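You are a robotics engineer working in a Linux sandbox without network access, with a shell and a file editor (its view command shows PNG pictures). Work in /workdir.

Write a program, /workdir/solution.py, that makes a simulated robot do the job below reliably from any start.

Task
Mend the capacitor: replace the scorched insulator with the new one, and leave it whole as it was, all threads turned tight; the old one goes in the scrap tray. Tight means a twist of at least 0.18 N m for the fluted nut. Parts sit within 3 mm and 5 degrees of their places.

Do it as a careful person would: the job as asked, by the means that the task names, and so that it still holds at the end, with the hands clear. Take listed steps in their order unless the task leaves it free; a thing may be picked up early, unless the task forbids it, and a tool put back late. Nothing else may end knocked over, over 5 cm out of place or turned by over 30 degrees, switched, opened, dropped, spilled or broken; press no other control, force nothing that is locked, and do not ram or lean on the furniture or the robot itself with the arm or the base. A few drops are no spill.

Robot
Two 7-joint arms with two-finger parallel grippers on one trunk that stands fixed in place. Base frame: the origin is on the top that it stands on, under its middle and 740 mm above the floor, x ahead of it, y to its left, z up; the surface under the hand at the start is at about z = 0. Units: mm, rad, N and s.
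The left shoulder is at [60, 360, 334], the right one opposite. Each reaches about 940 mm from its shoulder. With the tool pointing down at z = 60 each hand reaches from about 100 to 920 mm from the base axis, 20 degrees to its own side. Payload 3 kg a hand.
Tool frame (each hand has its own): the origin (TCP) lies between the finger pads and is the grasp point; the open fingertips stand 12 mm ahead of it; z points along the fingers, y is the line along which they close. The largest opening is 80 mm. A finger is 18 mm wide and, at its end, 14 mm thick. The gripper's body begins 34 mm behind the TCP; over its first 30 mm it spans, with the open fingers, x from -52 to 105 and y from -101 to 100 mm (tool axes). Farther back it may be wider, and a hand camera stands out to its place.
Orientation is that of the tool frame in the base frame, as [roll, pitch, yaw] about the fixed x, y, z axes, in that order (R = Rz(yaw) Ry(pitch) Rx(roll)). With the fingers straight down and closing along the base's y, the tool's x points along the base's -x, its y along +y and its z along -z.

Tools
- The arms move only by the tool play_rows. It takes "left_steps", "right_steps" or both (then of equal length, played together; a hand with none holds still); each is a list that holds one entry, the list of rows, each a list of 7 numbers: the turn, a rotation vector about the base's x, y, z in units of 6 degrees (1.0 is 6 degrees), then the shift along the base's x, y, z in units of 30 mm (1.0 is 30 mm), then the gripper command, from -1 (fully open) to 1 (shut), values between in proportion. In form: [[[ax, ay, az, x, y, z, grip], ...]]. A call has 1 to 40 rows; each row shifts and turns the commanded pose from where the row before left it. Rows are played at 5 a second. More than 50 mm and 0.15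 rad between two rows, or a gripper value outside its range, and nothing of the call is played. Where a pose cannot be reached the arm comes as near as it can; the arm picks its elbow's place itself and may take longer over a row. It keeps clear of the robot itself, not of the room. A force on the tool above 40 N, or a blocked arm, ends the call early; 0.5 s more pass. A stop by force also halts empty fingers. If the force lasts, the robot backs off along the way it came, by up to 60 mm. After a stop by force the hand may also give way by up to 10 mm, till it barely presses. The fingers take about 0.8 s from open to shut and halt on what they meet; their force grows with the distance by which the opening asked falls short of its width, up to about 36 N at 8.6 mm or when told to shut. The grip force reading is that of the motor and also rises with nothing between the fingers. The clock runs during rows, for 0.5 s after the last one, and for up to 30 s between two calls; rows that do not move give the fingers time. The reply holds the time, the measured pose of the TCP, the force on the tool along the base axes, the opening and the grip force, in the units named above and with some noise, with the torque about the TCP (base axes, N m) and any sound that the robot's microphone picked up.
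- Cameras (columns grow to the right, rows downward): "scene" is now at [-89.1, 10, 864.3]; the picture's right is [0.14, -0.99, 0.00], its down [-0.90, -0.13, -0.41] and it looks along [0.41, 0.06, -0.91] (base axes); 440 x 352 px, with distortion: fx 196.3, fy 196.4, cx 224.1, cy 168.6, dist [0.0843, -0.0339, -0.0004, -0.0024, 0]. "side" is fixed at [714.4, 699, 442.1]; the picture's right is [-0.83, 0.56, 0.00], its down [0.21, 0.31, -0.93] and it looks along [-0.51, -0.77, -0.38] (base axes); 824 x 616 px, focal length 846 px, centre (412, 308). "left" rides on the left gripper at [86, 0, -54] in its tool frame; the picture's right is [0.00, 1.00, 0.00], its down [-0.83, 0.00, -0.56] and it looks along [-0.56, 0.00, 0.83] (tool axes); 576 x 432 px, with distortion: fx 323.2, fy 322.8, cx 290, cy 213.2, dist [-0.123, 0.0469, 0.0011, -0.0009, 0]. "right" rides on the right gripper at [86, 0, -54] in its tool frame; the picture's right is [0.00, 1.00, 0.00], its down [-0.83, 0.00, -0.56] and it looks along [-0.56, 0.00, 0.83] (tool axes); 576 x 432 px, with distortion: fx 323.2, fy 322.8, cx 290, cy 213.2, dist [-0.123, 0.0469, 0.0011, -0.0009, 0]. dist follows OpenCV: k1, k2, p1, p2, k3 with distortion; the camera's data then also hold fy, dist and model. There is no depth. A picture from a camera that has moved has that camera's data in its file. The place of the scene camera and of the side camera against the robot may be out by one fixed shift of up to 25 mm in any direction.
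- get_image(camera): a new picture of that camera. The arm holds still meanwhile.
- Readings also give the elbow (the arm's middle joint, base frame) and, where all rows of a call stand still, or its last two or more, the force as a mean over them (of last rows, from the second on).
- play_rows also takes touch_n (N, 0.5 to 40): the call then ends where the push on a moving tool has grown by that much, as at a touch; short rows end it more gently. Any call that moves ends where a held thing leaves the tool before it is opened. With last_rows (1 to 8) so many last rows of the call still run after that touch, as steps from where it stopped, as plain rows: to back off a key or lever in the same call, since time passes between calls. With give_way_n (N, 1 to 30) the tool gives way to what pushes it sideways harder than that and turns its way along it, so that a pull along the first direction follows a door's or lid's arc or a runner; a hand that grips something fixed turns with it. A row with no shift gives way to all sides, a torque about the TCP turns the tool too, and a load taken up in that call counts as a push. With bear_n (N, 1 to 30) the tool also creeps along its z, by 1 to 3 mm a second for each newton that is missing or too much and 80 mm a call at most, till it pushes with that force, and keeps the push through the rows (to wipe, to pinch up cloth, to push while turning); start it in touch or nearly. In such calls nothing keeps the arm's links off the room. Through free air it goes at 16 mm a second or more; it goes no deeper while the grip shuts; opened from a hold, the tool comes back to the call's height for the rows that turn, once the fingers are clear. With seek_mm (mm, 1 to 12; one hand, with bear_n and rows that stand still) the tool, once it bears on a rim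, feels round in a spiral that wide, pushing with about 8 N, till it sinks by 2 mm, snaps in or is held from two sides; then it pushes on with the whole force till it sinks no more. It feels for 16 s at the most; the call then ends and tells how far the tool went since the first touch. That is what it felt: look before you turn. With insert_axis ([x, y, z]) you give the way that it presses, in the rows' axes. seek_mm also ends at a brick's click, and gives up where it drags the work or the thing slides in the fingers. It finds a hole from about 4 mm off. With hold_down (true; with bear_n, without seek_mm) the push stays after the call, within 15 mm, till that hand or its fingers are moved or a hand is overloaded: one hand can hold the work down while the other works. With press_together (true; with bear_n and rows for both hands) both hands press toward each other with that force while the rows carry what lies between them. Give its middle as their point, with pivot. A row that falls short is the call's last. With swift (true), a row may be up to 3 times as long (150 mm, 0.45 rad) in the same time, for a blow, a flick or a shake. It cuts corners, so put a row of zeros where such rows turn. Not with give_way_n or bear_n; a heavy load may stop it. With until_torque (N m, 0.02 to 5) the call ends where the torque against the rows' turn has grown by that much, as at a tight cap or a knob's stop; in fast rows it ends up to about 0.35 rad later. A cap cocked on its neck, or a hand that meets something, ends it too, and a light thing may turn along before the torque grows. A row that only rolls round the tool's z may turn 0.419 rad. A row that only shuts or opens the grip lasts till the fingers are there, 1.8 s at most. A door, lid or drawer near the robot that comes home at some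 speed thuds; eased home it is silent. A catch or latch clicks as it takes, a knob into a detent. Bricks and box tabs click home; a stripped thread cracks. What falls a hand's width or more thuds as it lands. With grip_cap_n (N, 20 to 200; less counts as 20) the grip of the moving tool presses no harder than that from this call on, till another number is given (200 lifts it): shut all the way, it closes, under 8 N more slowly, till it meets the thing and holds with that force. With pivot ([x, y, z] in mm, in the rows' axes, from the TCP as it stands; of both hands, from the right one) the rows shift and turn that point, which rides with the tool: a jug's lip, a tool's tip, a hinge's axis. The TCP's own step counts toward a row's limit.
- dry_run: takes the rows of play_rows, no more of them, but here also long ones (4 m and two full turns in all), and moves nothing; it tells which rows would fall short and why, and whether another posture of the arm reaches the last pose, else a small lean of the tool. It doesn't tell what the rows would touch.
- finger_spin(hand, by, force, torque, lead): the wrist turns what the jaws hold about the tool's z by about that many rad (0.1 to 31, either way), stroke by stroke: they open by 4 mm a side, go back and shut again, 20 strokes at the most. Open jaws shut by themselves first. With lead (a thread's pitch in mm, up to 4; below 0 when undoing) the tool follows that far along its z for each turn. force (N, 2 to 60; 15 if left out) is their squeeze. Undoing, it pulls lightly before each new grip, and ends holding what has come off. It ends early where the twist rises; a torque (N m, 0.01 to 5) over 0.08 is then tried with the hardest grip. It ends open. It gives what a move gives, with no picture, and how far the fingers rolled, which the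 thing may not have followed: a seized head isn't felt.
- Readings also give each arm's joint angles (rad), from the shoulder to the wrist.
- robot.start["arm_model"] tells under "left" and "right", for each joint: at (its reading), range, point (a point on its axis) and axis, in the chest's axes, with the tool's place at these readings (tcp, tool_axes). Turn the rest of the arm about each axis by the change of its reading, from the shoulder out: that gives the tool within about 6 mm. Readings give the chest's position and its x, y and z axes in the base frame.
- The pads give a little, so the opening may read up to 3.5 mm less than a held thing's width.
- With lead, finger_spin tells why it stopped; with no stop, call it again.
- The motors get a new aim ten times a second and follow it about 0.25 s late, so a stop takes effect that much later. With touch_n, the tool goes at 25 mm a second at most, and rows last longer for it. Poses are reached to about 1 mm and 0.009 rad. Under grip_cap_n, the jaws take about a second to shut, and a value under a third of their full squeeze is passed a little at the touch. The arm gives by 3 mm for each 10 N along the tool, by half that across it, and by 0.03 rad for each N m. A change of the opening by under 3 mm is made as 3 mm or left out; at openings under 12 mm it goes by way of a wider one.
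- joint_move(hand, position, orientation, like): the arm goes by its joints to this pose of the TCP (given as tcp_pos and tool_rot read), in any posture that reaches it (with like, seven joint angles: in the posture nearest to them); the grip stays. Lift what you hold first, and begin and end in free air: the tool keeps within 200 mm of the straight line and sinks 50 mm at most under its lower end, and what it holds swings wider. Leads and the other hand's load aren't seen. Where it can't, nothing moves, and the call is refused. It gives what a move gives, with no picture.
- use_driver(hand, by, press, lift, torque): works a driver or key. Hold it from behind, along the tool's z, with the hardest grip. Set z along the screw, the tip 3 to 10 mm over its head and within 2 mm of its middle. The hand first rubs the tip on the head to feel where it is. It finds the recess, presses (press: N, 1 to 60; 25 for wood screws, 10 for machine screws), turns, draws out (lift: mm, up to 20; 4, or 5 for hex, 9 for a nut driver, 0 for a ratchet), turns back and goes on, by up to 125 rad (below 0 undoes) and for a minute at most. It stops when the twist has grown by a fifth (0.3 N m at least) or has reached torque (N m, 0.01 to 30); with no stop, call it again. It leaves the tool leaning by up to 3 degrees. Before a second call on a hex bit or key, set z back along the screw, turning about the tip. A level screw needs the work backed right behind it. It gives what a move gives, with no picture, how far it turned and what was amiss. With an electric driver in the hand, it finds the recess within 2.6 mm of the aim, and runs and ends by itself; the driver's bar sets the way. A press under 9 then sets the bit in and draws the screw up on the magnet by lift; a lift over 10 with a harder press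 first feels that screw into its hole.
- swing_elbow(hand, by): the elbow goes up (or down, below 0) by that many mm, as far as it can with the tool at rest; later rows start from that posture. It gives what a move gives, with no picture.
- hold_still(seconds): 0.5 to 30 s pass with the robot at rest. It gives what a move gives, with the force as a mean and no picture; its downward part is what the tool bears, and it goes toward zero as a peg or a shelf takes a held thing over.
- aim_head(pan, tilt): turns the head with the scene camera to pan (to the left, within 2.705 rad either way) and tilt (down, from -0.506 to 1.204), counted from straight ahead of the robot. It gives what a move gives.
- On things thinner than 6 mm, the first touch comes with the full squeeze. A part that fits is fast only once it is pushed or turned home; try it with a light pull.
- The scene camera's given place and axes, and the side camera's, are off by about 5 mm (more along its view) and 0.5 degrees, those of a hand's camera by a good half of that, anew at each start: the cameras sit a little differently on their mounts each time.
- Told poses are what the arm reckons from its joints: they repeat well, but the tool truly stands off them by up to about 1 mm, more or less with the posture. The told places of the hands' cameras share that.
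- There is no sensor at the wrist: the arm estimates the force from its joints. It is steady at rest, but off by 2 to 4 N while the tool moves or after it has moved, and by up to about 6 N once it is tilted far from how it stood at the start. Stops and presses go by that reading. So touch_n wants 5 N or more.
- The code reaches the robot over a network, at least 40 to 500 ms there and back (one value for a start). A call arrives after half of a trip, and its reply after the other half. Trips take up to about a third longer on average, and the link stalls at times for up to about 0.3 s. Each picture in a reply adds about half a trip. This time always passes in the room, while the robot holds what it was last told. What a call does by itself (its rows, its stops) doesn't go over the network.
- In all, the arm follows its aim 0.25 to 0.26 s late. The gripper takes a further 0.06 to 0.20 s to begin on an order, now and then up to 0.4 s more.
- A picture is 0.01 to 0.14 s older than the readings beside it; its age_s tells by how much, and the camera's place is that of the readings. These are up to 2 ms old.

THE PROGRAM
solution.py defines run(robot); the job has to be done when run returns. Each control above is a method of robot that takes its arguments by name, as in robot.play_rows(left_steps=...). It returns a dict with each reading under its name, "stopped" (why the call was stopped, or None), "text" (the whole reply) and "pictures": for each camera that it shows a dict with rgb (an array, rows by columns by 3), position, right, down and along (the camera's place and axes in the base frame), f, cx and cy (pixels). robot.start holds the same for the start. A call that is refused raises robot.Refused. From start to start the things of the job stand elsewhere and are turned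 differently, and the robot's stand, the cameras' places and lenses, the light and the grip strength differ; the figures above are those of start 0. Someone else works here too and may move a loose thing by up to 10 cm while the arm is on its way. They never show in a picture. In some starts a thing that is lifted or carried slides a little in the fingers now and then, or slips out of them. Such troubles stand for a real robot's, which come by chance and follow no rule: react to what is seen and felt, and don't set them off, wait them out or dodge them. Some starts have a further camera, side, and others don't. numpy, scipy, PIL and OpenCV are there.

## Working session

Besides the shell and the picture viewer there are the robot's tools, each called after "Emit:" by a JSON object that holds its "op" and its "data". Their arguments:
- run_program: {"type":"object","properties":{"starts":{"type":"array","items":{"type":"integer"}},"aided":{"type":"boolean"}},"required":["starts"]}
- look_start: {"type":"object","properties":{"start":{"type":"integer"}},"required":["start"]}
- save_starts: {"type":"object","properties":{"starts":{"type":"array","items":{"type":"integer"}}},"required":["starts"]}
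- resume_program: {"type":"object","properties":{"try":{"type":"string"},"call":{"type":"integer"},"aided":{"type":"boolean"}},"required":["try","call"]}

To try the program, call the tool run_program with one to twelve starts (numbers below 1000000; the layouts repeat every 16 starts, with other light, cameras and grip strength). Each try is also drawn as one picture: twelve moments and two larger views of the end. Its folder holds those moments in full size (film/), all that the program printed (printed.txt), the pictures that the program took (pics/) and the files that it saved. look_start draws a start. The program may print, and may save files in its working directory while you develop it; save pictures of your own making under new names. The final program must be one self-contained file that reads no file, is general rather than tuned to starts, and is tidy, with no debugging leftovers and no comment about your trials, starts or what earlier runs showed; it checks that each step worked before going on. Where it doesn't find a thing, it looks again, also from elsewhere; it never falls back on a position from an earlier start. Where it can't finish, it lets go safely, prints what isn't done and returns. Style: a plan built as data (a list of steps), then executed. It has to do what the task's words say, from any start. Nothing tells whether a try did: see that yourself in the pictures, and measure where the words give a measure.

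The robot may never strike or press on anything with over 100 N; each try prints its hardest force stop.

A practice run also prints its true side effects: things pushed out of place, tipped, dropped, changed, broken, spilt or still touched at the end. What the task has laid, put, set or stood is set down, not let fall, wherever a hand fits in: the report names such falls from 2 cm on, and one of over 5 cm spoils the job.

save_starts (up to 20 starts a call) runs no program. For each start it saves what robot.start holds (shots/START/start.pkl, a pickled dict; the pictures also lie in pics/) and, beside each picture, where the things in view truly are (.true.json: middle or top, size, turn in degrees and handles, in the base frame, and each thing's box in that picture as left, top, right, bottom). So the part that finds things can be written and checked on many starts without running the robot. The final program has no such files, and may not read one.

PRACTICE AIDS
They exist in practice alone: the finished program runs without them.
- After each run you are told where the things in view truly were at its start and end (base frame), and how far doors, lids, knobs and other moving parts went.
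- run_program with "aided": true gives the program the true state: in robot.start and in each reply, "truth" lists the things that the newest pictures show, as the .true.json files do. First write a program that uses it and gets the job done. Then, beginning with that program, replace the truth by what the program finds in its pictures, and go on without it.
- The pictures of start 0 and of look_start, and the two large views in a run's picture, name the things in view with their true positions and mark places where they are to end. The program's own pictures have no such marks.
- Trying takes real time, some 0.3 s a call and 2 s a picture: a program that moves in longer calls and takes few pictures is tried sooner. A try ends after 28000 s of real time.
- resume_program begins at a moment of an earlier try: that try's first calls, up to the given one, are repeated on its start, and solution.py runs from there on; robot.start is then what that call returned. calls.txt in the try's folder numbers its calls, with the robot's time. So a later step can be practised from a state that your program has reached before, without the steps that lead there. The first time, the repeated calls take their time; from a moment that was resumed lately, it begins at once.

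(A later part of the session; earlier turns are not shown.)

```bash
cd /workdir && sed -n 1,380p src/c_job.py
```

```text
# ---------------------------------------------------------------- the bench

XS, YS = np.arange(-40.0, 800, 4), np.arange(-560.0, 640, 4)
CELLS = lattice(XS, YS).reshape(len(XS), len(YS), 2)
OUTLOOKS = ((400, 60, -0.6), (480, 0, 0.1), (330, -60, 1.5), (250, 220, 1.9))   # spot on the table, yaw of the hand
SURE = 0.55           # the support from which a fit is believed
UNKNOWN_HEIGHT = 45   # what the hand always passes over


def cell_values(values, xy):
    i, j = (np.clip(np.rint((xy[..., k] - t[0]) / 4).astype(int), 0, len(t) - 1) for k, t in enumerate((XS, YS)))
    return values[i, j]


def footprint(kind, margin=0.0):
    x, y = kind.length / 2 + margin, kind.width / 2 + margin
    return lattice(ticks(-x, x, 12), ticks(-y, y, 12))


def wound_ways(pose, step):
    """The pose under every yaw that differs from its own by whole steps."""
    turns = step * np.arange(-math.ceil(8 / step), math.ceil(8 / step) + 1)
    return np.array([*pose[:3], wrap(pose[3])]) + np.outer(turns, [0, 0, 0, 1])


class Bench:
    """What is where, how to see it, and how to get about among it."""

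    def __init__(self, robot):
        self.robot = robot
        self.right = self.arm = Arm(robot, "right", "left", parking=(-0.4, 400))
        self.left = Arm(robot, "left", "right", parking=(1.9, 520))
        strewn = (0.0, TRAY_FLOOR, 14.0)
        self.things = {thing.name: thing for thing in (
            Thing("leaflet", LEAFLET), Thing("capacitor", CHASSIS), Thing("scrap tray", TRAY),
            Thing("new insulator", NEW_INSULATOR, (REST_HEIGHT, *strewn), (0, 48)),
            Thing("scorched insulator", OLD_INSULATOR, strewn, (0, 48), True),
            Thing("terminal plate", TERMINAL_PLATE, strewn, (0, 53), True),
            Thing("clamp bridge", BRIDGE, strewn, (0, 59), True),
            Thing("first nut", NUT, strewn, (STUDS[0], 69), True),
            Thing("second nut", NUT, strewn, (STUDS[1], 69), True))}
        self.leaflet, self.capacitor, self.tray = (self.things[name] for name in ("leaflet", "capacitor", "scrap tray"))
        self.bare = None
        self.surveys = 0

    # what is where

    def mounted(self):
        return [thing for thing in self.things.values() if thing.mounted]

    def standing(self):
        """The things that are known to lie on the table by themselves."""
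        return [thing for thing in self.things.values()
                if thing.pose is not None and not thing.mounted and thing is not self.arm.load]

    def seat_of(self, part, chassis=None):
        chassis = self.capacitor.pose if chassis is None else chassis
        return chassis + [*part.seat[0] * heading(chassis[3]), part.seat[1], 0]

    def pose_of(self, thing):
        return self.seat_of(thing) + thing.lift * UP if thing.mounted else thing.pose

    def shape(self, thing):
        solids = list(thing.kind.solids)
        for part in self.mounted() if thing is self.capacitor else ():
            z = part.seat[1] + part.lift
            solids += [replace(solid, x=solid.x + part.seat[0], bottom=solid.bottom + z, top=solid.top + z)
                       for solid in bodies(part.kind.solids)]
        return solids

    def heights(self, margin, without=()):
        """A map of how high the things stand, each widened by the margin."""
        heights = np.full(CELLS.shape[:2], -np.inf)
        for thing in self.standing():
            if thing not in without:
                near = np.linalg.norm(CELLS - thing.pose[:2], axis=-1) < 0.6 * thing.kind.length + 2 * margin + 10
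                local = (CELLS[near] - thing.pose[:2]) @ frame(yaw=thing.pose[3])[:2, :2]
                tops = np.max([solid.heights(local, margin) for solid in bodies(self.shape(thing))], 0)
                heights[near] = np.maximum(heights[near], thing.pose[2] + tops)
        return heights

    def floor(self, places, points, margin, without=()):
        """For each place the height under which the hand's points would meet a thing."""
        return (cell_values(self.heights(margin, without), spread_out(places, points)) - points[:, 2]).max(-1)

    # getting about

    def route(self, goal):
        """A level path to above the goal that passes over everything."""
        path, points = self.arm.way_to(goal), self.arm.underside()
        level = max(self.floor(path, points, 15).max() + 15, UNKNOWN_HEIGHT - points[:, 2].min())
        path[:, 2] = np.maximum(path[:, 2], level)
        return path

    def rise(self, z):
        """Go straight up to z, feeling the way out from among things."""
        arm, points = self.arm, self.arm.underside()
        clear = min(z, max(self.floor(arm.goal, points, 3) + 3, 20 - points[:, 2].min()))
        if clear > arm.goal[2] and arm.feel(clear, force=12):
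            raise Setback("the hand was held back on its way up")
        if z > arm.goal[2]:
            arm.follow([*arm.goal[:2], z, arm.goal[3]], pace=20)

    def travel(self, goal):
        """Go over everything to the goal, or as near above it as things allow."""
        arm, path = self.arm, self.route(goal)
        self.rise(path[0, 2])
        arm.follow(path)
        points = arm.underside()
        if arm.goal[2] > max(self.floor(arm.goal, points, 30), -points[:, 2].min()) + 35:
            arm.straighten()

    def choose(self, places, costs, purpose):
        """The cheapest of the places that the arm can get to."""
        arm = self.arm
        costs = np.where(arm.reaches(places), costs + 4 * np.abs(places[:, 3] - arm.goal[3]), np.inf)
        for _ in range(8):
            if np.isinf(costs.min()):
                break
            best = places[costs.argmin()]
            way = [*self.route(best)[1::2], best + 25 * UP, best]
            if arm.rows_in_reach(way) == len(way):
                return best
            costs[np.linalg.norm((places - best) * [1, 1, 1, 80], axis=1) < 20] = np.inf
        raise Setback(f"the {arm.side} hand has no way to {purpose}")

    def use(self, arm):
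        """Park the working arm, if it is the other one."""
        if arm is not self.arm:
            self.rise(self.arm.parking[2])
            self.travel(self.arm.parking)
            self.arm = arm

    # seeing

    def look_at(self, spot_xy, z, yaw, ahead=25.0, aside=0.0):
        """Take a picture with the spot about that far ahead of the hand and to either side of it."""
        grid = lattice(ahead + np.arange(-30, 91, 15), np.arange(-165, 166, 15), yaw + np.arange(-40, 41) * math.pi / 16)
        places = np.column_stack([np.tile([*spot_xy, z], (len(grid), 1)), grid[:, 2]])
        c, s = np.cos(grid[:, 2]), np.sin(grid[:, 2])
        places[:, :2] -= np.column_stack([c * grid[:, 0] - s * grid[:, 1], s * grid[:, 0] + c * grid[:, 1]])
        costs = (np.abs(grid[:, 0] - ahead) + 1.5 * np.abs(np.abs(grid[:, 1]) - aside)
                 + 70 * np.abs(wrap(grid[:, 2] - yaw)) + 0.05 * np.linalg.norm(places - self.arm.goal, axis=1))
        able = self.arm.reaches(places, margin=8)
        places, costs = places[able], costs[able]
        if not len(places):
            raise Setback(f"the {self.arm.side} hand cannot look there")
        costs += 2 * np.maximum(self.floor(places, self.arm.underside(), 15) + 15 - z, 0)
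        self.travel(self.choose(places, costs, "look from"))
        return self.arm.look()

    def seen_past(self, view, thing):
        """The view with all that may hide the thing: fingers, load, leaflet and capacitor."""
        screens = [(inverse(view.hand) @ frame(*other.pose), bodies(self.shape(other)))
                   for other in (self.leaflet, self.capacitor) if other is not thing and other in self.standing()]
        if self.arm.load:
            screens.append((frame(*self.arm.hold), bodies(self.arm.load.kind.solids)))
        return view.screened_by(view.screens + screens)

    def recognise(self, thing, views, reach=130.0):
        """Look for the thing in the views, round about where it was last. Returns whether it was found."""
        last, doubt = thing.pose, self.arm.doubt
        if last is None or reach > 300:
            last = np.array([350, 50, thing.levels[0], -math.pi / 2 if last is None else last[3]])
        views = [self.seen_past(view, thing) for view in views]
        others = [other.pose for other in self.standing() if other is not thing and other.kind.solids == thing.kind.solids]
        for support, pose in spot(views, thing.kind, self.shape(thing), last, reach, thing.levels, doubt):
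            level_miss = np.abs(np.subtract(thing.levels, pose[2])).min()
            if (support > (SURE if doubt < 2 else 0.6 * SURE) and level_miss < 2 + 2 * doubt
                    and all(np.linalg.norm(pose[:2] - other[:2]) > 15 for other in others)):
                thing.pose = pose
                return True
        return False

    def survey(self, *things):
        """Look over the whole table, each time from a little elsewhere, for the things and for bare table."""
        twist = (0, 0.3, -0.3)[self.surveys % 3]
        self.surveys += 1
        outlooks = sorted(OUTLOOKS, key=lambda outlook: outlook[2], reverse=self.arm.goal[3] > 0.8)
        views = [self.look_at((x, y), 400, yaw + twist, ahead=110) for x, y, yaw in outlooks]
        missing = [thing.name for thing in things if not self.recognise(thing, views, reach=420)]
        if missing:
            raise Setback("not found: " + ", ".join(missing))
        beside = [spread_out(thing.pose, thing.kind.border[:, :2] + 30 * thing.kind.border[:, 2:4])
                  for thing in self.standing() if thing is not self.leaflet]
        corners = [spread_out(thing.pose, footprint(thing.kind, 60)) for thing in self.standing()]
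        hull = cv2.convexHull(np.float32((np.vstack([*corners, self.left.base, self.right.base]) - CELLS[0, 0]) / 4))
        amid = cv2.fillConvexPoly(np.zeros(CELLS.shape[:2], np.uint8), np.int32(hull[:, 0, ::-1]), 1) > 0
        self.bare = amid & bare_table([self.seen_past(view, None) for view in views], XS, YS, np.vstack(beside))

    def hunt(self, thing):
        """Look for a thing that isn't where it was: from higher up, from other sides, then all over."""
        aside = 120.0 if self.arm.load else 0.0
        for turn in (0.0, 2.1, -2.1):
            view = self.look_at(thing.pose[:2], 260, self.arm.goal[3] + turn, ahead=50, aside=aside)
            if self.recognise(thing, [view], reach=200):
                return
        self.survey(thing)

    def sight(self, thing, view):
        """Update the thing's pose from the view. Returns whether it was about where it was thought to be."""
        before = thing.pose
        if not self.recognise(thing, [view]):
            self.hunt(thing)
            return False
        return np.linalg.norm((thing.pose - before) * [1, 1, 0, 80]) < 20

    def calibrate(self, thing):
        """Find how the working hand's camera truly sits, from pictures of one thing from all sides."""
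        arm, solids, views, poses = self.arm, self.shape(thing), [], []
        level = min(thing.levels, key=lambda z: abs(z - thing.pose[2]))
        first_yaw = arm.goal[3]
        for above, turn in ((170, 0.0), (90, 1.5), (60, 3.0), (90, -1.5), (50, 0.0)):
            z = level + thing.kind.height / 2 + 45 + above
            view = self.look_at(thing.pose[:2], z, first_yaw + turn, ahead=35)
            if not self.sight(thing, view):
                views, poses = [], []
            else:
                views.append(self.seen_past(view, thing))
                poses.append(thing.pose)
        if len(views) < 4:
            raise Setback(f"too few good pictures of the {thing.name} to calibrate the camera")
        equations = np.vstack([np.hstack([-np.eye(3)[:, :2], view.hand[:3, :3]]) for view in views] + [0.05 * np.eye(5)[2:]])
        sides = np.concatenate([[0, 0, level] - pose[:3] for pose in poses] + [np.zeros(3)])
        x, y, *shift = np.linalg.lstsq(equations, sides, rcond=None)[0]
        support, found = fit(views, solids, lambda p, view: inverse(view.hand @ frame(*p[4:]) @ arm.mount) @ frame(*p[:4]),
                             [x, y, level, poses[-1][3], *shift, 0, 0, 0],
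                             [3, 3, 0.01, 0.03, 3, 3, 3, 0.006, 0.006, 0.006], (6, 4, 3, 2, 2))
        if support < 0.65:
            raise Setback("the pictures for the camera's calibration do not agree")
        arm.mount, arm.doubt, thing.pose = frame(*found[4:]) @ arm.mount, 1.0, found[:4]

    def check_hold(self, view, height_known=False):
        """Measure how the load sits in the fingers. Returns whether the picture shows that clearly."""
        arm, kind = self.arm, self.arm.load.kind
        spread = np.array([3, 0.7, 0.1 if height_known else 2, *((0.02, 0.04, 0.01) if kind.period else (1e-6, 0.01, 0.01))])
        support, hold = fit([view], kind.solids, in_hand, arm.hold, spread)
        if support < 0.7:
            slides = lattice(np.arange(-18, 19, 3), [0] if height_known else (-6, -3, 0, 3),
                             (-0.2, -0.1, -0.05, 0, 0.05, 0.1, 0.2) if kind.period else [0])
            starts = [arm.hold + [x, 0, z, 0, pitch, 0] for x, z, pitch in slides]
            support, hold = best_fits([view], kind.solids, in_hand, starts, spread)[0]
        if support < SURE:
            return False
        if not kind.period and not height_known and abs(hold[2] - arm.hold[2]) < 1.2:
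            return self.check_hold(view, height_known=True)
        arm.hold = hold
        return True


# ---------------------------------------------------------------- handling

class Handling(Bench):
    """Picking parts up and setting them down."""

    def grasps(self, thing, pose, arm, margin=3.0):
        """The places at which the arm could take the thing at this pose, and how awkward each is."""
        grip = thing.kind.grip
        level = min(thing.levels, key=lambda z: abs(z - pose[2]))
        z = (level if abs(level - pose[2]) < 3 else pose[2]) + grip.height
        ways = wound_ways([*pose[:2], z, pose[3]], math.pi if grip.play else 0.05)
        slides = ticks(-grip.play, grip.play, 5)
        places = (ways[:, None] + np.outer(slides, [*heading(pose[3]), 0, 0])).reshape(-1, 4)
        costs = 3 * np.tile(np.abs(slides), len(ways))
        if grip.play:
            costs += 12 * np.abs(wrap(places[:, 3] - pose[3]))
        own = (thing, self.capacitor if thing.mounted else self.tray if abs(level - TRAY_FLOOR) < 1 else None)
        points = arm.underside(grip.opening)
        able = arm.reaches(places, margin) & (self.floor(places, points, 5, own) < z)
        costs += 20 * ~(arm.reaches(places, margin + 10) & (self.floor(places, points, 15, own) < z))
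        return places[able], costs[able]

    def approach(self, thing):
        """Bring the open fingers round the thing, looking at it on the way down."""
        arm, landmark = self.arm, self.capacitor if thing.mounted else thing
        for _ in range(5):
            places, costs = self.grasps(thing, self.pose_of(thing), arm)
            if not len(places):
                self.hunt(landmark)
                places, costs = self.grasps(thing, self.pose_of(thing), arm)
            if not len(places):
                raise Setback(f"the {arm.side} hand cannot get at the {thing.name}")
            grasp = self.choose(places, costs, f"grip the {thing.name}")
            self.rise(self.route(grasp + 95 * UP)[0, 2])
            arm.set_jaws(thing.kind.grip.opening)
            self.travel(grasp + 95 * UP)
            for above in (95, 40):
                if above < 95:
                    arm.follow([*grasp[:2], arm.goal[2], grasp[3]])
                    if arm.feel(grasp[2] + above):
                        raise Setback(f"the hand met something above the {thing.name}")
                before = self.pose_of(thing)
                if not self.sight(landmark, arm.look()):
                    break
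                now = self.pose_of(thing)
                turn = wrap(now[3] - before[3], math.pi) if thing.kind.grip.play else 0.0
                grasp = np.array([*now[:2] + frame(yaw=turn)[:2, :2] @ (grasp - before)[:2], grasp[2], grasp[3] + turn])
            else:
                arm.settle(grasp + 40 * UP)
                met = arm.feel(grasp[2] + 6) or arm.feel(grasp[2], pace=2)
                if met and arm.goal[2] > grasp[2] + 2:
                    raise Setback(f"the fingers met something on their way round the {thing.name}")
                return
        raise Setback(f"the {thing.name} was not where the pictures had shown it")

    def pick(self, part):
        self.approach(part)
        self.arm.shut_on(part)
        self.lift_off(part)

    def lift_off(self, part):
        """Lift the gripped part clear of the studs or of what it lay on."""
        arm, was_mounted = self.arm, part.mounted
        part.pose = self.pose_of(part)
        arm.take_up(part)
        part.lift = 0.0
        clear = arm.goal[2] + (self.capacitor.pose[2] + STUD_TOP + 10 - part.pose[2] if was_mounted else 25)
        if arm.feel(clear, pace=4, force=12):
            arm.feel(arm.goal[2] - 3, pace=2)
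            if arm.feel(clear, pace=2, force=14):
                arm.feel(part.pose[2] - arm.hold[2], pace=2)
                arm.let_go()
                part.mounted = was_mounted
                raise Setback(f"the {part.name} would not come away")

    def sits_well(self):
        """Whether the load is held level and by its middle."""
        clear = self.check_hold(self.arm.look())
        x, _, z, _, pitch, _ = self.arm.hold
        return clear and abs(x) < (18 if self.arm.load.kind.period else 4) and abs(pitch) < 0.07 and -18.5 < z < -8

    def fetch(self, part):
        """Get the part into the right hand, level and by its middle, if need be by way of the table."""
        for _ in range(4):
            if not self.arm.load:
                for_left = not len(self.grasps(part, self.pose_of(part), self.right)[0]) and not part.mounted
                self.use(self.left if for_left and len(self.grasps(part, part.pose, self.left)[0]) else self.right)
                if self.arm.doubt > 2:
                    self.calibrate(part)
                self.pick(part)
            if self.sits_well() and self.arm is self.right:
                return
            self.lay_aside(part)
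        raise Setback(f"the {part.name} would not sit well in the fingers")

    def set_down(self, place, gap=14.0):
        """Lower the load at the place till it touches, and let go. Returns False if it met something else."""
        arm = self.arm
        self.travel(place + 30 * UP)
        low = max(place[2], 12.0)
        droop = abs(math.sin(arm.hold[4])) * arm.load.kind.length / 2
        met = arm.feel(low + 7 + droop) or arm.feel(low - 4, pace=1.5, force=6.5)
        if met and arm.goal[2] > low + 2.5:
            met = arm.feel(low - 4, pace=1.5, force=9)
        if not met or arm.goal[2] > low + 2.5 + droop:
            return False
        part, level = arm.load, place[2] + arm.hold[2]
        arm.let_go(gap)
        part.pose[2] = level
        self.rise(arm.goal[2] + 40)
        return True

    def lay_aside(self, part):
        """Set the part down on bare table near the capacitor, where the right hand can take it again."""
        arm = self.arm
        for _ in range(4):
            free = self.bare & np.isinf(self.heights(12))
            room = cv2.distanceTransform(free.astype(np.uint8), cv2.DIST_L2, 5) * 4
            yaws = np.arange(-16, 25) * math.pi / 8
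            spots = CELLS[::3, ::3][room[::3, ::3] > part.kind.width / 2 + 8]
            poses = np.column_stack([np.repeat(spots, len(yaws), 0), np.zeros(len(spots) * len(yaws)), np.tile(yaws, len(spots))])
            again = poses + part.kind.grip.height * UP - [0, 0, 0, arm.hold[3]]
            takeable = np.any([self.right.reaches(again + [0, 0, 0, turn], 25) for turn in
                               ([0] if arm is self.right else (0, math.pi, 2 * math.pi))], 0)
            poses = poses[takeable & arm.reaches(arm.places_for(poses), 15)]
            jaws = lattice((-9, 9), np.array([-1, 1]) * (part.kind.grip.opening / 2 + 14))
            elbow_room = cell_values(room, spread_out(poses, np.vstack([footprint(part.kind), jaws]))).min(-1)
            poses, elbow_room = poses[elbow_room > 6], elbow_room[elbow_room > 6]
            places = arm.places_for(poses)
            costs = (0.2 * np.linalg.norm(poses[:, :2] - self.capacitor.pose[:2], axis=1)
```

```bash
cd /workdir && sed -n 380,740p src/c_job.py
```

```text
            costs = (0.2 * np.linalg.norm(poses[:, :2] - self.capacitor.pose[:2], axis=1)
                     + 3 * np.maximum(30 - elbow_room, 0) + 3 * np.abs(wrap(poses[:, 3] - self.capacitor.pose[3])))
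            able = self.floor(places, arm.underside(), 25) < places[:, 2] - 5
            if not able.any():
                raise Setback(f"there is no room for the {part.name} on the table")
            place = self.choose(places[able], costs[able], f"lay the {part.name} aside")
            if self.set_down(place):
                return
            self.bare &= np.linalg.norm(CELLS - place[:2], axis=-1) > part.kind.length / 2 + 40
        raise Setback(f"the {part.name} met something wherever it was to be laid")

    def sight_past_load(self, thing, z):
        """Look at the thing from beside it, so that the load doesn't hide it."""
        arm = self.arm
        for _ in range(4):
            ways = arm.places_for(wound_ways(thing.pose, math.pi))
            ways = ways[arm.reaches(ways)] if arm.reaches(ways).any() else ways
            yaw = ways[np.abs(ways[:, 3] - arm.goal[3]).argmin(), 3]
            if self.sight(thing, self.look_at(thing.pose[:2], z, yaw, aside=105 if arm.load.kind.period else 0)):
                return
        raise Setback(f"the {thing.name} was not where the pictures had shown it")

    def lower_onto_studs(self, part):
        """Thread the held part onto the studs and lower it as far as it goes. Returns its height over its seat."""
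        arm = self.arm
        self.sight_past_load(self.capacitor, 150)
        seats = wound_ways(self.seat_of(part), math.pi if part.kind.period else 0.05)
        costs = 12 * np.abs(wrap(seats[:, 3] - self.capacitor.pose[3])) * bool(part.kind.period)
        places = arm.places_for(seats)
        costs += 20 * ~arm.reaches(places, 12)
        costs[self.floor(places, arm.underside(), 8, [self.capacitor]) > places[:, 2]] = np.inf
        yaw = self.choose(places, costs, f"put the {part.name} on").flat[3]

        def above_studs(height):
            seat = self.seat_of(part)
            turn = wrap(seat[3] - arm.hold[3] - yaw, math.pi) if part.kind.period else 0.0
            return arm.places_for(np.array([*seat[:2], self.capacitor.pose[2] + STUD_TOP + height, yaw + turn + arm.hold[3]]))

        self.travel(above_studs(15))
        view = arm.look()
        if not self.check_hold(view):
            raise Setback(f"the {part.name} has shifted in the fingers")
        if not part.kind.period and not self.sight(self.capacitor, view):
            raise Setback("the capacitor has moved")
        arm.settle(above_studs(7))
        for miss, offset in enumerate([(0, 0), (0, 0), *(1.1 * heading(yaw + k * math.pi / 3) for k in (0, 3, 1, 4, 2, 5))]):
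            arm.settle(above_studs(7 if miss == 0 else 3) + [*offset, 0, 0])
            if not arm.feel(above_studs(-8)[2], pace=1.5, force=6.5):
                break
            caught = arm.goal[2] - above_studs(0)[2]
            if abs(caught) < 3.5 and not part.kind.period:
                arm.hold[2] -= caught
            arm.feel(above_studs(4)[2], pace=2, force=12)
            self.check_hold(arm.look(), height_known=not part.kind.period)
        else:
            raise Setback(f"the {part.name} did not find the studs")
        seated = self.seat_of(part)[2] + (0 if part.kind.period else THREAD_LENGTH) - arm.hold[2]
        if not arm.feel(min(seated + 6, arm.goal[2] - 1), pace=3) or arm.goal[2] > seated + 3:
            arm.feel(seated - 4, pace=1.5, force=8)
        return arm.load_pose()[2] - self.seat_of(part)[2]

    def in_place(self, part, view):
        """Whether the view shows the part on its seat."""
        seat = self.seat_of(part)
        above = [(inverse(view.hand) @ frame(*self.pose_of(other)), bodies(other.kind.solids))
                 for other in self.mounted() if other.seat[1] > part.seat[1]]
        support, pose = fit([view.screened_by(view.screens + above)], part.kind.solids, on_table, seat, [1, 1, 1, 0.01])
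        return support > 0.4 and np.linalg.norm((pose - seat) * [1, 1, 1, 50]) < 2.8

    # nuts

    def sweep(self, nut, chassis=None, margin=3.0):
        """The longest run of places through which the right hand can roll on the nut."""
        places = wound_ways(self.seat_of(nut, chassis) + NUT.grip.height * UP, 0.05)
        able = self.right.reaches(places, margin)
        able &= self.floor(places, self.right.underside(NUT.grip.opening), 10, [self.capacitor]) < places[:, 2]
        edges = np.flatnonzero(np.diff([0, *able, 0])).reshape(-1, 2)
        return [places[first:last] for first, last in edges]

    def stroke_range(self, nut):
        """With the fingers round the nut: the least and the most yaw that the hand can roll to."""
        arm = self.arm
        run = min(self.sweep(nut, margin=0), key=lambda run: np.abs(run[:, 3] - arm.goal[3]).min())
        ends = []
        for end in (run[0, 3], run[-1, 3]):
            way = np.linspace(arm.goal, [*arm.goal[:3], end], 38)
            ends.append(way[max(arm.rows_in_reach(way) - 1, 0), 3])
        low, high = ends[0] + 0.1, ends[1] - 0.1
        if high - low < 0.4:
            raise Setback(f"the hand has no room to turn the {nut.name}")
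        return low, min(high, low + 4.4)

    def measure_lift(self, nut):
        """With the open fingers round the nut: see how far above its seat it stands."""
        view, seat = self.arm.look(), self.seat_of(nut)
        stud = (inverse(view.hand) @ frame(*seat), [Peg(2.9, 0, STUD_TOP - nut.seat[1])])
        starts = [seat + lift * UP for lift in (nut.lift, 0, 2, 4, 6, 8)]
        support, pose = best_fits([view.screened_by(view.screens + [stud])], NUT.solids, on_table, starts, [0.02, 0.02, 2, 1e-6])[0]
        if support < 0.4:
            raise Setback(f"the {nut.name} is not to be seen between the fingers")
        nut.lift = float(np.clip(pose[2] - seat[2], 0, THREAD_LENGTH + 1))

    def stroke(self, nut, start, end, press=0.0):
        """Roll the open fingers to start, grip the nut and turn it to end, following its thread."""
        arm = self.arm
        arm.roll(start, self.seat_of(nut)[2] + nut.lift + NUT.grip.height - arm.goal[2])
        arm.shut_on(nut)
        lift = float(np.clip(nut.lift + (end - start) * PITCH / (2 * math.pi), 0, THREAD_LENGTH + 0.5))
        if press:
            arm.play([arm.goal - press * UP])
        arm.roll(end, lift - nut.lift)
        nut.lift = lift

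    def unscrew(self, nut):
        """Turn the nut off its stud and lift it away."""
        arm = self.arm
        self.approach(nut)
        low, high = self.stroke_range(nut)
        unseen = 0.0
        for _ in range(math.ceil(20 * math.pi / (high - low))):
            self.stroke(nut, low, high)
            if nut.lift > THREAD_LENGTH - 1.5:
                z, goal = arm.place[2], arm.goal
                arm.play([goal + 2.5 * UP] * 3)
                if arm.place[2] - z > 1.7:
                    nut.lift += arm.place[2] - z
                    return self.lift_off(nut)
                arm.play([goal])
            arm.set_jaws(NUT.grip.opening - 2)
            unseen += high - low
            if unseen > 8:
                unseen = 0.0
                self.measure_lift(nut)
        raise Setback(f"the {nut.name} did not come off its stud")

    def run_down(self, nut):
        """With the fingers round the nut: turn it down its thread till it is nearly home."""
        arm = self.arm
        low, high = self.stroke_range(nut)
        self.measure_lift(nut)
        for _ in range(12):
            if nut.lift < 0.7:
                return low, high
            turn = min((nut.lift - 0.3) / PITCH * 2 * math.pi, 9.0)
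            strokes = math.ceil(turn / (high - low))
            for _ in range(strokes):
                self.stroke(nut, high, high - turn / strokes, press=1.0 if nut.lift > THREAD_LENGTH - 1.5 else 0.0)
                arm.set_jaws(NUT.grip.opening - 2)
            self.measure_lift(nut)
        raise Setback(f"the {nut.name} did not run down its thread")


# ---------------------------------------------------------------- the steps

class Job(Handling):
    """The steps of the plan. Each can be begun again after a setback, from whatever state that left."""

    home = None   # where the capacitor stood, if it had to be shifted

    def get_ready(self):
        for self.arm in (self.right, self.left):
            self.arm.follow([*self.arm.goal[:2], max(self.arm.goal[2], 380), self.arm.goal[3]])
        self.use(self.right)

    def look_round(self, *things):
        self.survey(*things)

    def workable(self, chassis, margin):
        """Whether the right hand can do all its work on a capacitor at this pose."""
        places = wound_ways(chassis + 60 * UP, math.pi)
        able = self.right.reaches(places, margin) & (self.floor(places, self.right.underside(80), 12, [self.capacitor]) < 60)
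        return able.any() and all(max(map(len, self.sweep(self.things[name], chassis, margin)), default=0) * 0.05 > 1.0
                                  for name in ("first nut", "second nut"))

    def shift_capacitor(self, pose):
        """Lift the whole capacitor just off the table by its post, and set it down at the pose."""
        arm, capacitor = self.arm, self.capacitor
        self.approach(capacitor)
        arm.shut_on(capacitor)
        arm.take_up(capacitor)
        goal, start = arm.places_for(np.array([*pose[:2], capacitor.pose[2], pose[3]])), arm.goal
        goal[2:] = start[2], start[3] + wrap(goal[3] - start[3], math.pi)
        arm.play(paced(np.array([start, start + 10 * UP, goal + 10 * UP]), 3, 0.02))
        arm.play(paced(np.array([arm.goal, goal]), 1.5, 1))
        arm.let_go()
        self.rise(arm.goal[2] + 70)
        if not self.sight(capacitor, arm.look()):
            raise Setback("the capacitor is not where it was set down")

    def make_room(self, capacitor):
        """Shift the capacitor a little, if it stands too near the robot for the hand."""
        if not self.workable(capacitor.pose, 2):
            own = np.isfinite(self.heights(25, [thing for thing in self.standing() if thing is not capacitor]))
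            free = (self.bare | own) & np.isinf(self.heights(15, [capacitor]))
            shifts = sorted(lattice(ticks(-130, 130, 10), ticks(-130, 130, 10)), key=np.linalg.norm)
            poses = (capacitor.pose + [*shift, 0, 0] for shift in shifts)
            pose = next((pose for pose in poses if cell_values(free, spread_out(pose, footprint(CHASSIS, 4))).all()
                         and self.right.reaches(wound_ways(pose + 60 * UP, math.pi), 14).any() and self.workable(pose, 14)), None)
            if pose is None:
                raise Setback("there is no room to work on the capacitor")
            if self.home is None:
                self.home = capacitor.pose
            self.shift_capacitor(pose)
            if not self.workable(capacitor.pose, 2):
                raise Setback("the capacitor still stands too near the robot")
        ways = wound_ways(capacitor.pose + 60 * UP, math.pi)
        ways = ways[self.right.reaches(ways, 2)]
        capacitor.pose[3] = ways[np.abs(ways[:, 3] - self.right.azimuth(capacitor.pose) - 0.8).argmin(), 3]

    def take_off(self, part):
        """Take the part off the capacitor and lay it aside."""
        if part.mounted and part.kind is NUT:
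            self.unscrew(part)
        elif part.mounted:
            self.pick(part)
        elif not self.arm.load:
            self.hunt(part)
            return
        self.check_hold(self.arm.look())
        self.lay_aside(part)

    def scrap(self, part):
        """Take the part off the capacitor and lay it in the scrap tray."""
        arm = self.right
        self.fetch(part)
        self.sight_past_load(self.tray, 150)
        ways, slides = wound_ways([*self.tray.pose[:2], TRAY_FLOOR, self.tray.pose[3]], math.pi), ticks(-20, 20, 5)
        places = arm.places_for((ways[:, None] + np.outer(slides, [*heading(self.tray.pose[3]), 0, 0])).reshape(-1, 4))
        costs = np.tile(np.abs(slides), len(ways)) + 30 * ~arm.reaches(places, 12)
        costs[self.floor(places, arm.underside(), 8, [self.tray]) > places[:, 2]] = np.inf
        if not self.set_down(self.choose(places, costs, "get into the scrap tray"), gap=7):
            raise Setback(f"the {part.name} met something on its way into the tray")
        self.rise(130)
        if not (self.recognise(part, [arm.look()]) and self.in_tray(part)):
            raise Setback(f"the {part.name} is not to be seen in the tray")

    def in_tray(self, part):
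        corners = spread_out(part.pose, footprint(part.kind)) - self.tray.pose[:2]
        return (np.abs(corners @ frame(yaw=self.tray.pose[3])[:2, :2]) < [TRAY.length / 2, TRAY.width / 2]).all()

    def put_on(self, part):
        """Put the part on the studs."""
        arm = self.right
        if not part.mounted:
            self.fetch(part)
            height = self.lower_onto_studs(part)
            if not -2.5 < height < (4 if part.kind.period else THREAD_LENGTH + 4):
                raise Setback(f"the {part.name} came to rest {height:.1f} mm above its seat")
            arm.let_go()
            part.mounted, part.lift = True, 0.0 if part.kind.period else height
        if part.kind.period:
            self.rise(150)
            view = arm.look()
            if not (self.sight(self.capacitor, view) and self.in_place(part, view)):
                part.mounted = False
                raise Setback(f"the {part.name} is not to be seen on its seat")

    def screw_tight(self, nut):
        arm = self.right
        self.approach(nut)
        low, high = self.run_down(nut)
        for torque in (0.3,) * 6 + (0.25,) * 2 + (0.21,) * 2:
            arm.roll(high, self.seat_of(nut)[2] + nut.lift + NUT.grip.height - arm.goal[2])
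            arm.reading = self.robot.finger_spin(hand=arm.side, by=min(high - low, 2.0), force=30, torque=torque, lead=PITCH)
            text, axis = arm.reading["text"], arm.goal[:2]
            arm.take_bearings()
            arm.opening, arm.goal[:2] = NUT.grip.opening, axis
            self.measure_lift(nut)
            if "rose to the torque" in text and nut.lift < 0.8:
                nut.lift = 0.0
                return
        raise Setback(f"the {nut.name} did not come tight")

    def put_back(self, capacitor):
        """Set the capacitor where it stood, if it was shifted."""
        if self.home is not None:
            self.shift_capacitor(self.home)
            if np.linalg.norm((capacitor.pose - self.home)[:2]) > 15:
                raise Setback("the capacitor is not back where it stood")

    def inspect(self, capacitor):
        view = self.look_at(capacitor.pose[:2], 170, capacitor.pose[3], ahead=35)
        if not self.sight(capacitor, view):
            raise Setback("the capacitor has moved")
        astray = [part.name for part in self.mounted() if not self.in_place(part, view)]
        if astray:
            raise Setback("not seen in its place: " + ", ".join(astray))

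    def withdraw(self):
        self.rise(330)

    def recover(self):
        """After a setback: open empty fingers, and come up out of the things."""
        arm = self.arm
        if arm.load is self.capacitor:
            arm.feel(CHASSIS.grip.height, pace=1.5, force=25)
            arm.let_go()
        if not arm.load and arm.opening < 20:
            arm.set_jaws(min(arm.width + 14, 80.0) if arm.width > 5 else 38.0)
        self.rise(self.route(arm.goal)[0, 2])

    def give_up(self):
        """Put down what is held, and leave the hands clear."""
        for ending in (self.recover, lambda: self.arm.load and self.lay_aside(self.arm.load), self.withdraw):
            try:
                ending()
            except (Setback, self.robot.Refused) as trouble:
                print(f"While letting go: {trouble}")


PLAN = [
    (Job.get_ready,),
    (Job.look_round, "leaflet", "capacitor"),
    (Job.calibrate, "capacitor"),
    (Job.look_round, "leaflet", "capacitor", "scrap tray", "new insulator"),
    (Job.make_room, "capacitor"),
    (Job.take_off, "first nut"),
    (Job.take_off, "second nut"),
    (Job.take_off, "clamp bridge"),
    (Job.take_off, "terminal plate"),
    (Job.scrap, "scorched insulator"),
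    (Job.put_on, "new insulator"),
    (Job.put_on, "terminal plate"),
    (Job.put_on, "clamp bridge"),
    (Job.put_on, "first nut"),
    (Job.screw_tight, "first nut"),
    (Job.put_on, "second nut"),
    (Job.screw_tight, "second nut"),
    (Job.put_back, "capacitor"),
    (Job.inspect, "capacitor"),
    (Job.withdraw,),
]
GOES = 6


def title(step):
    return " ".join([step[0].__name__.replace("_", " "), ", ".join(step[1:])]).strip()


def carry_out(job, step):
    """Have up to GOES goes at a step. Returns whether it worked."""
    action, *names = step
    for go in range(GOES):
        try:
            if go:
                job.recover()
            action(job, *(job.things[name] for name in names))
            return True
        except (Setback, job.robot.Refused) as trouble:
            print(f"{title(step)}: {trouble}")
    return False


def run(robot):
    job = Job(robot)
    for number, step in enumerate(PLAN):
        if not carry_out(job, step):
            job.give_up()
            print("Not done: " + "; ".join(title(left) for left in PLAN[number:]))
            return
    print("The capacitor is mended and the scorched insulator lies in the scrap tray.")
```

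```bash
cd /workdir && cat dev/harness.py build.py dev/lg.sh dev/mp.py; ls runs; ls runs/015_start0 runs/015_start0/* | head -60
```

```text
# ================================================================ DEV HARNESS (never in the final build)
import pickle as _pk, time as _tm, traceback as _tb, os as _os, glob as _gl
_REPLAY = globals().get("_REPLAY")      # (folder, number of calls)
_STOP = globals().get("_STOP")
_real_run = run
_L = []
_state = dict(clock=0.0, depth=0, truth={}, n=0, log=None, pics=0)

def _log(*a):
    line = "%4d %6.1f %s%s" % (_state["n"], _state["clock"], " " * _state["depth"], " ".join(str(x) for x in a))
    _state["log"].write(line + "\n"); _state["log"].flush()

def _r(x, d=1):
    if isinstance(x, Thing): return x.name
    if isinstance(x, View): return "view"
    if isinstance(x, Arm): return x.side
    if isinstance(x, np.ndarray):
        if x.ndim > 1 or x.size > 12: return "arr%s" % (x.shape,)
        return "[" + " ".join(("%.1f" if i < 3 else "%.3f") % v for i, v in enumerate(x)) + "]"
    if isinstance(x, (float, np.floating)): return "%.2f" % x
    if isinstance(x, (list, tuple)): return "(" + ",".join(_r(v) for v in x[:5]) + ")"
    return str(x)

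class _Spy:
    def __init__(s, robot, old=None):
        s._r, s._old, s.Refused = robot, old or [], robot.Refused
        s.start = s._old[0] if s._old else robot.start
        s._f = open("calls.pkl", "wb"); s._dump(s.start); s._old = s._old[1:]
    def _dump(s, x):
        _pk.dump(x, s._f); s._f.flush()
    def __getattr__(s, name):
        def call(**k):
            if s._old:
                nm, kk, r = s._old.pop(0)
                if nm != name: raise RuntimeError("replay diverged: %s / %s" % (nm, name))
                if name == "play_rows":
                    key = [q for q in k if q.endswith("_steps")][0]
                    a, b = np.array(k[key]), np.array(kk.get(key, [[[0]]]))
                    if a.shape != b.shape or np.abs(a - b).max() > 0.02: _log("REPLAY DIFFERS", a.shape, b.shape)
                if isinstance(r, dict):
                    r = dict(r); r["pictures"] = {c: dict(p, rgb=cv2.imdecode(p["rgb"], 1)) for c, p in r.get("pictures", {}).items()}
            else:
                try: r = getattr(s._r, name)(**k)
                except s._r.Refused as e: r = str(e)
            _state["n"] += 1
            if isinstance(r, str):
                s._dump((name, k, r)); _log("REFUSED", name, r); raise s.Refused(r)
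            s._dump((name, k, dict(r, pictures={c: dict(p, rgb=cv2.imencode(".png", p["rgb"])[1]) for c, p in (r.get("pictures") or {}).items()})))
            _state["clock"] = r.get("clock", _state["clock"])
            if name == "get_image":
                _state["truth"] = r.get("truth") or []; _log("PIC", k["camera"])
            if name == "dry_run" and "fall short" in r["text"]: _log("dry:", r["text"].replace("\n", " / ")[:230])
            if name in ("finger_spin", "joint_move") or r.get("stopped") and "as much as" not in r["text"]:
                _log(name.upper(), {q: v for q, v in k.items() if "steps" not in q}, [l for l in r["text"].split("\n") if not l.startswith(("left_", "right_", "chest", "head", "clock"))], r.get("right_tcp_pos"), r.get("right_width"), r.get("right_joint angles"))
            elif name == "play_rows":
                odd = [l for l in r["text"].split("\n") if not l.startswith(("left_", "right_", "chest", "head", "clock", "stops so far", "right joints", "left joints")) and "as much as" not in l]
                if odd: _log("NOTE", odd)
            return r
        return call

_TRUE = {"capacitor": "capacitor chassis", "first nut": "fluted nut", "second nut": "fluted nut"}
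def _truth(thing, near):
    c = [t for t in _state["truth"] if t["name"] == _TRUE.get(thing.name, thing.name) and "centre" in t]
    if not c or near is None: return ""
    t = min(c, key=lambda t: np.linalg.norm(np.array(t["centre"][:2]) - near[:2]))
    return "TRUE d=%s dz=%.0f dyaw=%.0f tilt=%s" % (np.round(near[:2] - t["centre"][:2], 1), near[2] + thing.kind.height / 2 - t["centre"][2], math.degrees(wrap(near[3] - math.radians(t["yaw"]), math.pi)) if thing.kind.period else 0, t.get("tilt"))

def _trace(cls, name, after=None, enter=True):
    f = getattr(cls, name)
    def g(self, *a, **k):
        head = "%s(%s)" % (name, ",".join([_r(x) for x in a] + ["%s=%s" % (q, _r(v)) for q, v in k.items()]))
        if enter: _log(head); _state["depth"] += 1
        try: r = f(self, *a, **k)
        except Setback as e:
            if not hasattr(e, "seen"): e.seen = 1; _log("SETBACK", e)
            raise
        finally: _state["depth"] -= enter
        if after: _log("" if enter else head, "->", _r(r), after(self, *a))
        return r
    g.__name__ = name
    setattr(cls, name, g)

_fit0, _spot0 = fit, spot
def fit(views, solids, to_camera, start, spread, spans=(6, 3, 2, 2)):
    r = _fit0(views, solids, to_camera, start, spread, spans)
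    if len(spans) > 1: _L.append(r)
    return r
def _best():
    r = sorted(_L, key=lambda f: -f[0]); _L.clear()
    keep = []
    for s, x in r:
        if all(np.linalg.norm(x[:3] - y[:3]) > 1.5 for _, y in keep): keep.append((s, x))
    return " ".join("%.2f%s" % (s, _r(x)) for s, x in keep[:2])

for _n in "survey hunt approach lift_off fetch lay_aside set_down sight_past_load unscrew use recover shift_capacitor run_down".split():
    _trace(Job, _n)
_trace(Job, "calibrate", lambda s, t: _best() + " " + _r(np.r_[(s.arm.mount @ inverse(s.arm.told_mount))[:3, 3], Rotation.from_matrix((s.arm.mount @ inverse(s.arm.told_mount))[:3, :3]).as_rotvec()]) + _truth(t, t.pose))
_trace(Job, "recognise", lambda s, t, *a: _best() + " " + _truth(t, t.pose), False)
_trace(Job, "check_hold", lambda s, *a: _best() + " hold " + _r(s.arm.hold) + " " + _truth(s.arm.load, s.arm.load_pose()), False)
_trace(Job, "in_place", lambda s, t, *a: _best() + " seat " + _r(s.seat_of(t)) + _truth(t, s.seat_of(t)), False)
_trace(Job, "measure_lift", lambda s, t: _best() + " lift %.2f " % t.lift + _truth(t, s.pose_of(t)), False)
_trace(Job, "lower_onto_studs", lambda s, t: "")
_trace(Job, "stroke_range", lambda s, t: "", False)
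_trace(Job, "stroke", lambda s, t, *a: "z %.1f w %.1f e %s F %s" % (s.arm.place[2], s.arm.width, _r(s.arm.place - s.arm.goal), s.arm.reading[s.arm.side + "_ft_force"]), False)
_trace(Job, "travel", lambda s, *a: "at %s q %s" % (_r(s.arm.place), np.round(s.arm.reading[s.arm.side + "_joint angles"], 2).tolist()), False)
_trace(Arm, "feel", lambda s, *a: "at %s F %s" % (_r(s.place), s.reading[s.side + "_ft_force"]), False)
_trace(Arm, "settle", lambda s, *a: "e %s trim %s" % (_r(s.place - s.goal), _r(s.trim)), False)
_trace(Arm, "take_up", lambda s, *a: "hold %s w %.1f f %s" % (_r(s.hold), s.width, s.reading[s.side + "_finger_force"]), False)
PLAN = [(getattr(Job, st[0].__name__), *st[1:]) for st in PLAN]

_carry0 = carry_out
def carry_out(job, step):
    _state["depth"] = 0; _log("=====", title(step), "real %.0f cpu %.0f" % (_tm.time() - _state["t0"], _tm.process_time()))
    if _STOP and title(step) == _STOP: raise SystemExit
    ok = _carry0(job, step)
    _state["job"] = job
    return ok

def _load_calls(folder, n=10 ** 9):
    out = []
    with open(folder + "/calls.pkl", "rb") as f:
        try:
            while len(out) <= n: out.append(_pk.load(f))
        except EOFError: pass
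    return out

def run(robot):
    _state["log"], _state["t0"] = open("log.txt", "w"), _tm.time()
    try:
        _real_run(_Spy(robot, _load_calls(*_REPLAY) if _REPLAY else None))
    except SystemExit:
        print("stopped early")
    except Exception:
        _log(_tb.format_exc()); print(_tb.format_exc()[-900:])
    _log("END real %.0f" % (_tm.time() - _state["t0"]))
    print("calls", _state["n"], "clock %.0f" % _state["clock"], "real %.0f" % (_tm.time() - _state["t0"]))
"""build.py [dev [NAME=value ...]]: joins src/*.py into solution.py; dev appends the logging harness."""
import sys,glob
s="\n\n".join(open(f).read() for f in sorted(glob.glob('/workdir/src/[a-z]_*.py')))
if sys.argv[1:2]==['dev']:
    s+="\n"+"\n".join(sys.argv[2:])+"\n"+open('/workdir/dev/harness.py').read()
open('/workdir/solution.py','w').write(s); compile(s,'solution.py','exec'); print(len(s.split('\n')),'lines')
#!/bin/bash
# lg.sh run from to [width]
grep -v "joints allow a turn\| PIC " /workdir/runs/$1/log.txt | awk -v a=$2 -v b=$3 '$1>=a && $1<=b' | cut -c1-${4:-190}
import sys,pickle,cv2,numpy as np,os
out,cols,sc=sys.argv[1],int(sys.argv[2]),float(sys.argv[3])
T=[]
for f in sys.argv[4:]:
    im=pickle.load(open(f,'rb'))['pic']['rgb'][...,::-1] if f.endswith('pkl') else cv2.imread(f)
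    im=cv2.resize(im,(int(576*sc),int(432*sc)),interpolation=cv2.INTER_AREA if sc<1 else cv2.INTER_CUBIC).copy()
    cv2.putText(im,os.path.basename(f)[:-4],(4,14),0,0.45,(0,255,255)); T.append(im)
while len(T)%cols: T.append(T[0]*0)
cv2.imwrite(out,np.vstack([np.hstack(T[i:i+cols]) for i in range(0,len(T),cols)]))
002_start0
003_start0
004_start0
005_start0
006_start0
007_start0
008_start0
009_start0
009_start1
009_start2
010_start10
010_start11
010_start15
010_start2
010_start6
010_start8
011_start0
012_start0
013_start0
014_start15
015_start0
015_start15
015_start5
runs/015_start0/calls.pkl
runs/015_start0/calls.txt
runs/015_start0/film.png
runs/015_start0/log.txt
runs/015_start0/printed.txt
runs/015_start0/solution.py

runs/015_start0:
calls.pkl
calls.txt
film
film.png
log.txt
pics
printed.txt
solution.py

runs/015_start0/film:
00_0s.png
01_62s.png
02_116s.png
03_189s.png
04_296s.png
05_458s.png
06_631s.png
07_862s.png
08_1063s.png
09_1309s.png
10_1530s.png
11_1840s.png

runs/015_start0/pics:
000_left.json
000_left.png
000_right.json
000_right.png
000_scene.json
000_scene.png
000_side.json
000_side.png
010_right.json
010_right.png
013_right.json
013_right.png
017_right.json
017_right.png
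020_right.json
020_right.png
024_right.json
024_right.png
028_right.json
028_right.png
031_right.json
031_right.png
036_right.json
036_right.png
039_right.json
039_right.png
043_right.json
043_right.png
```

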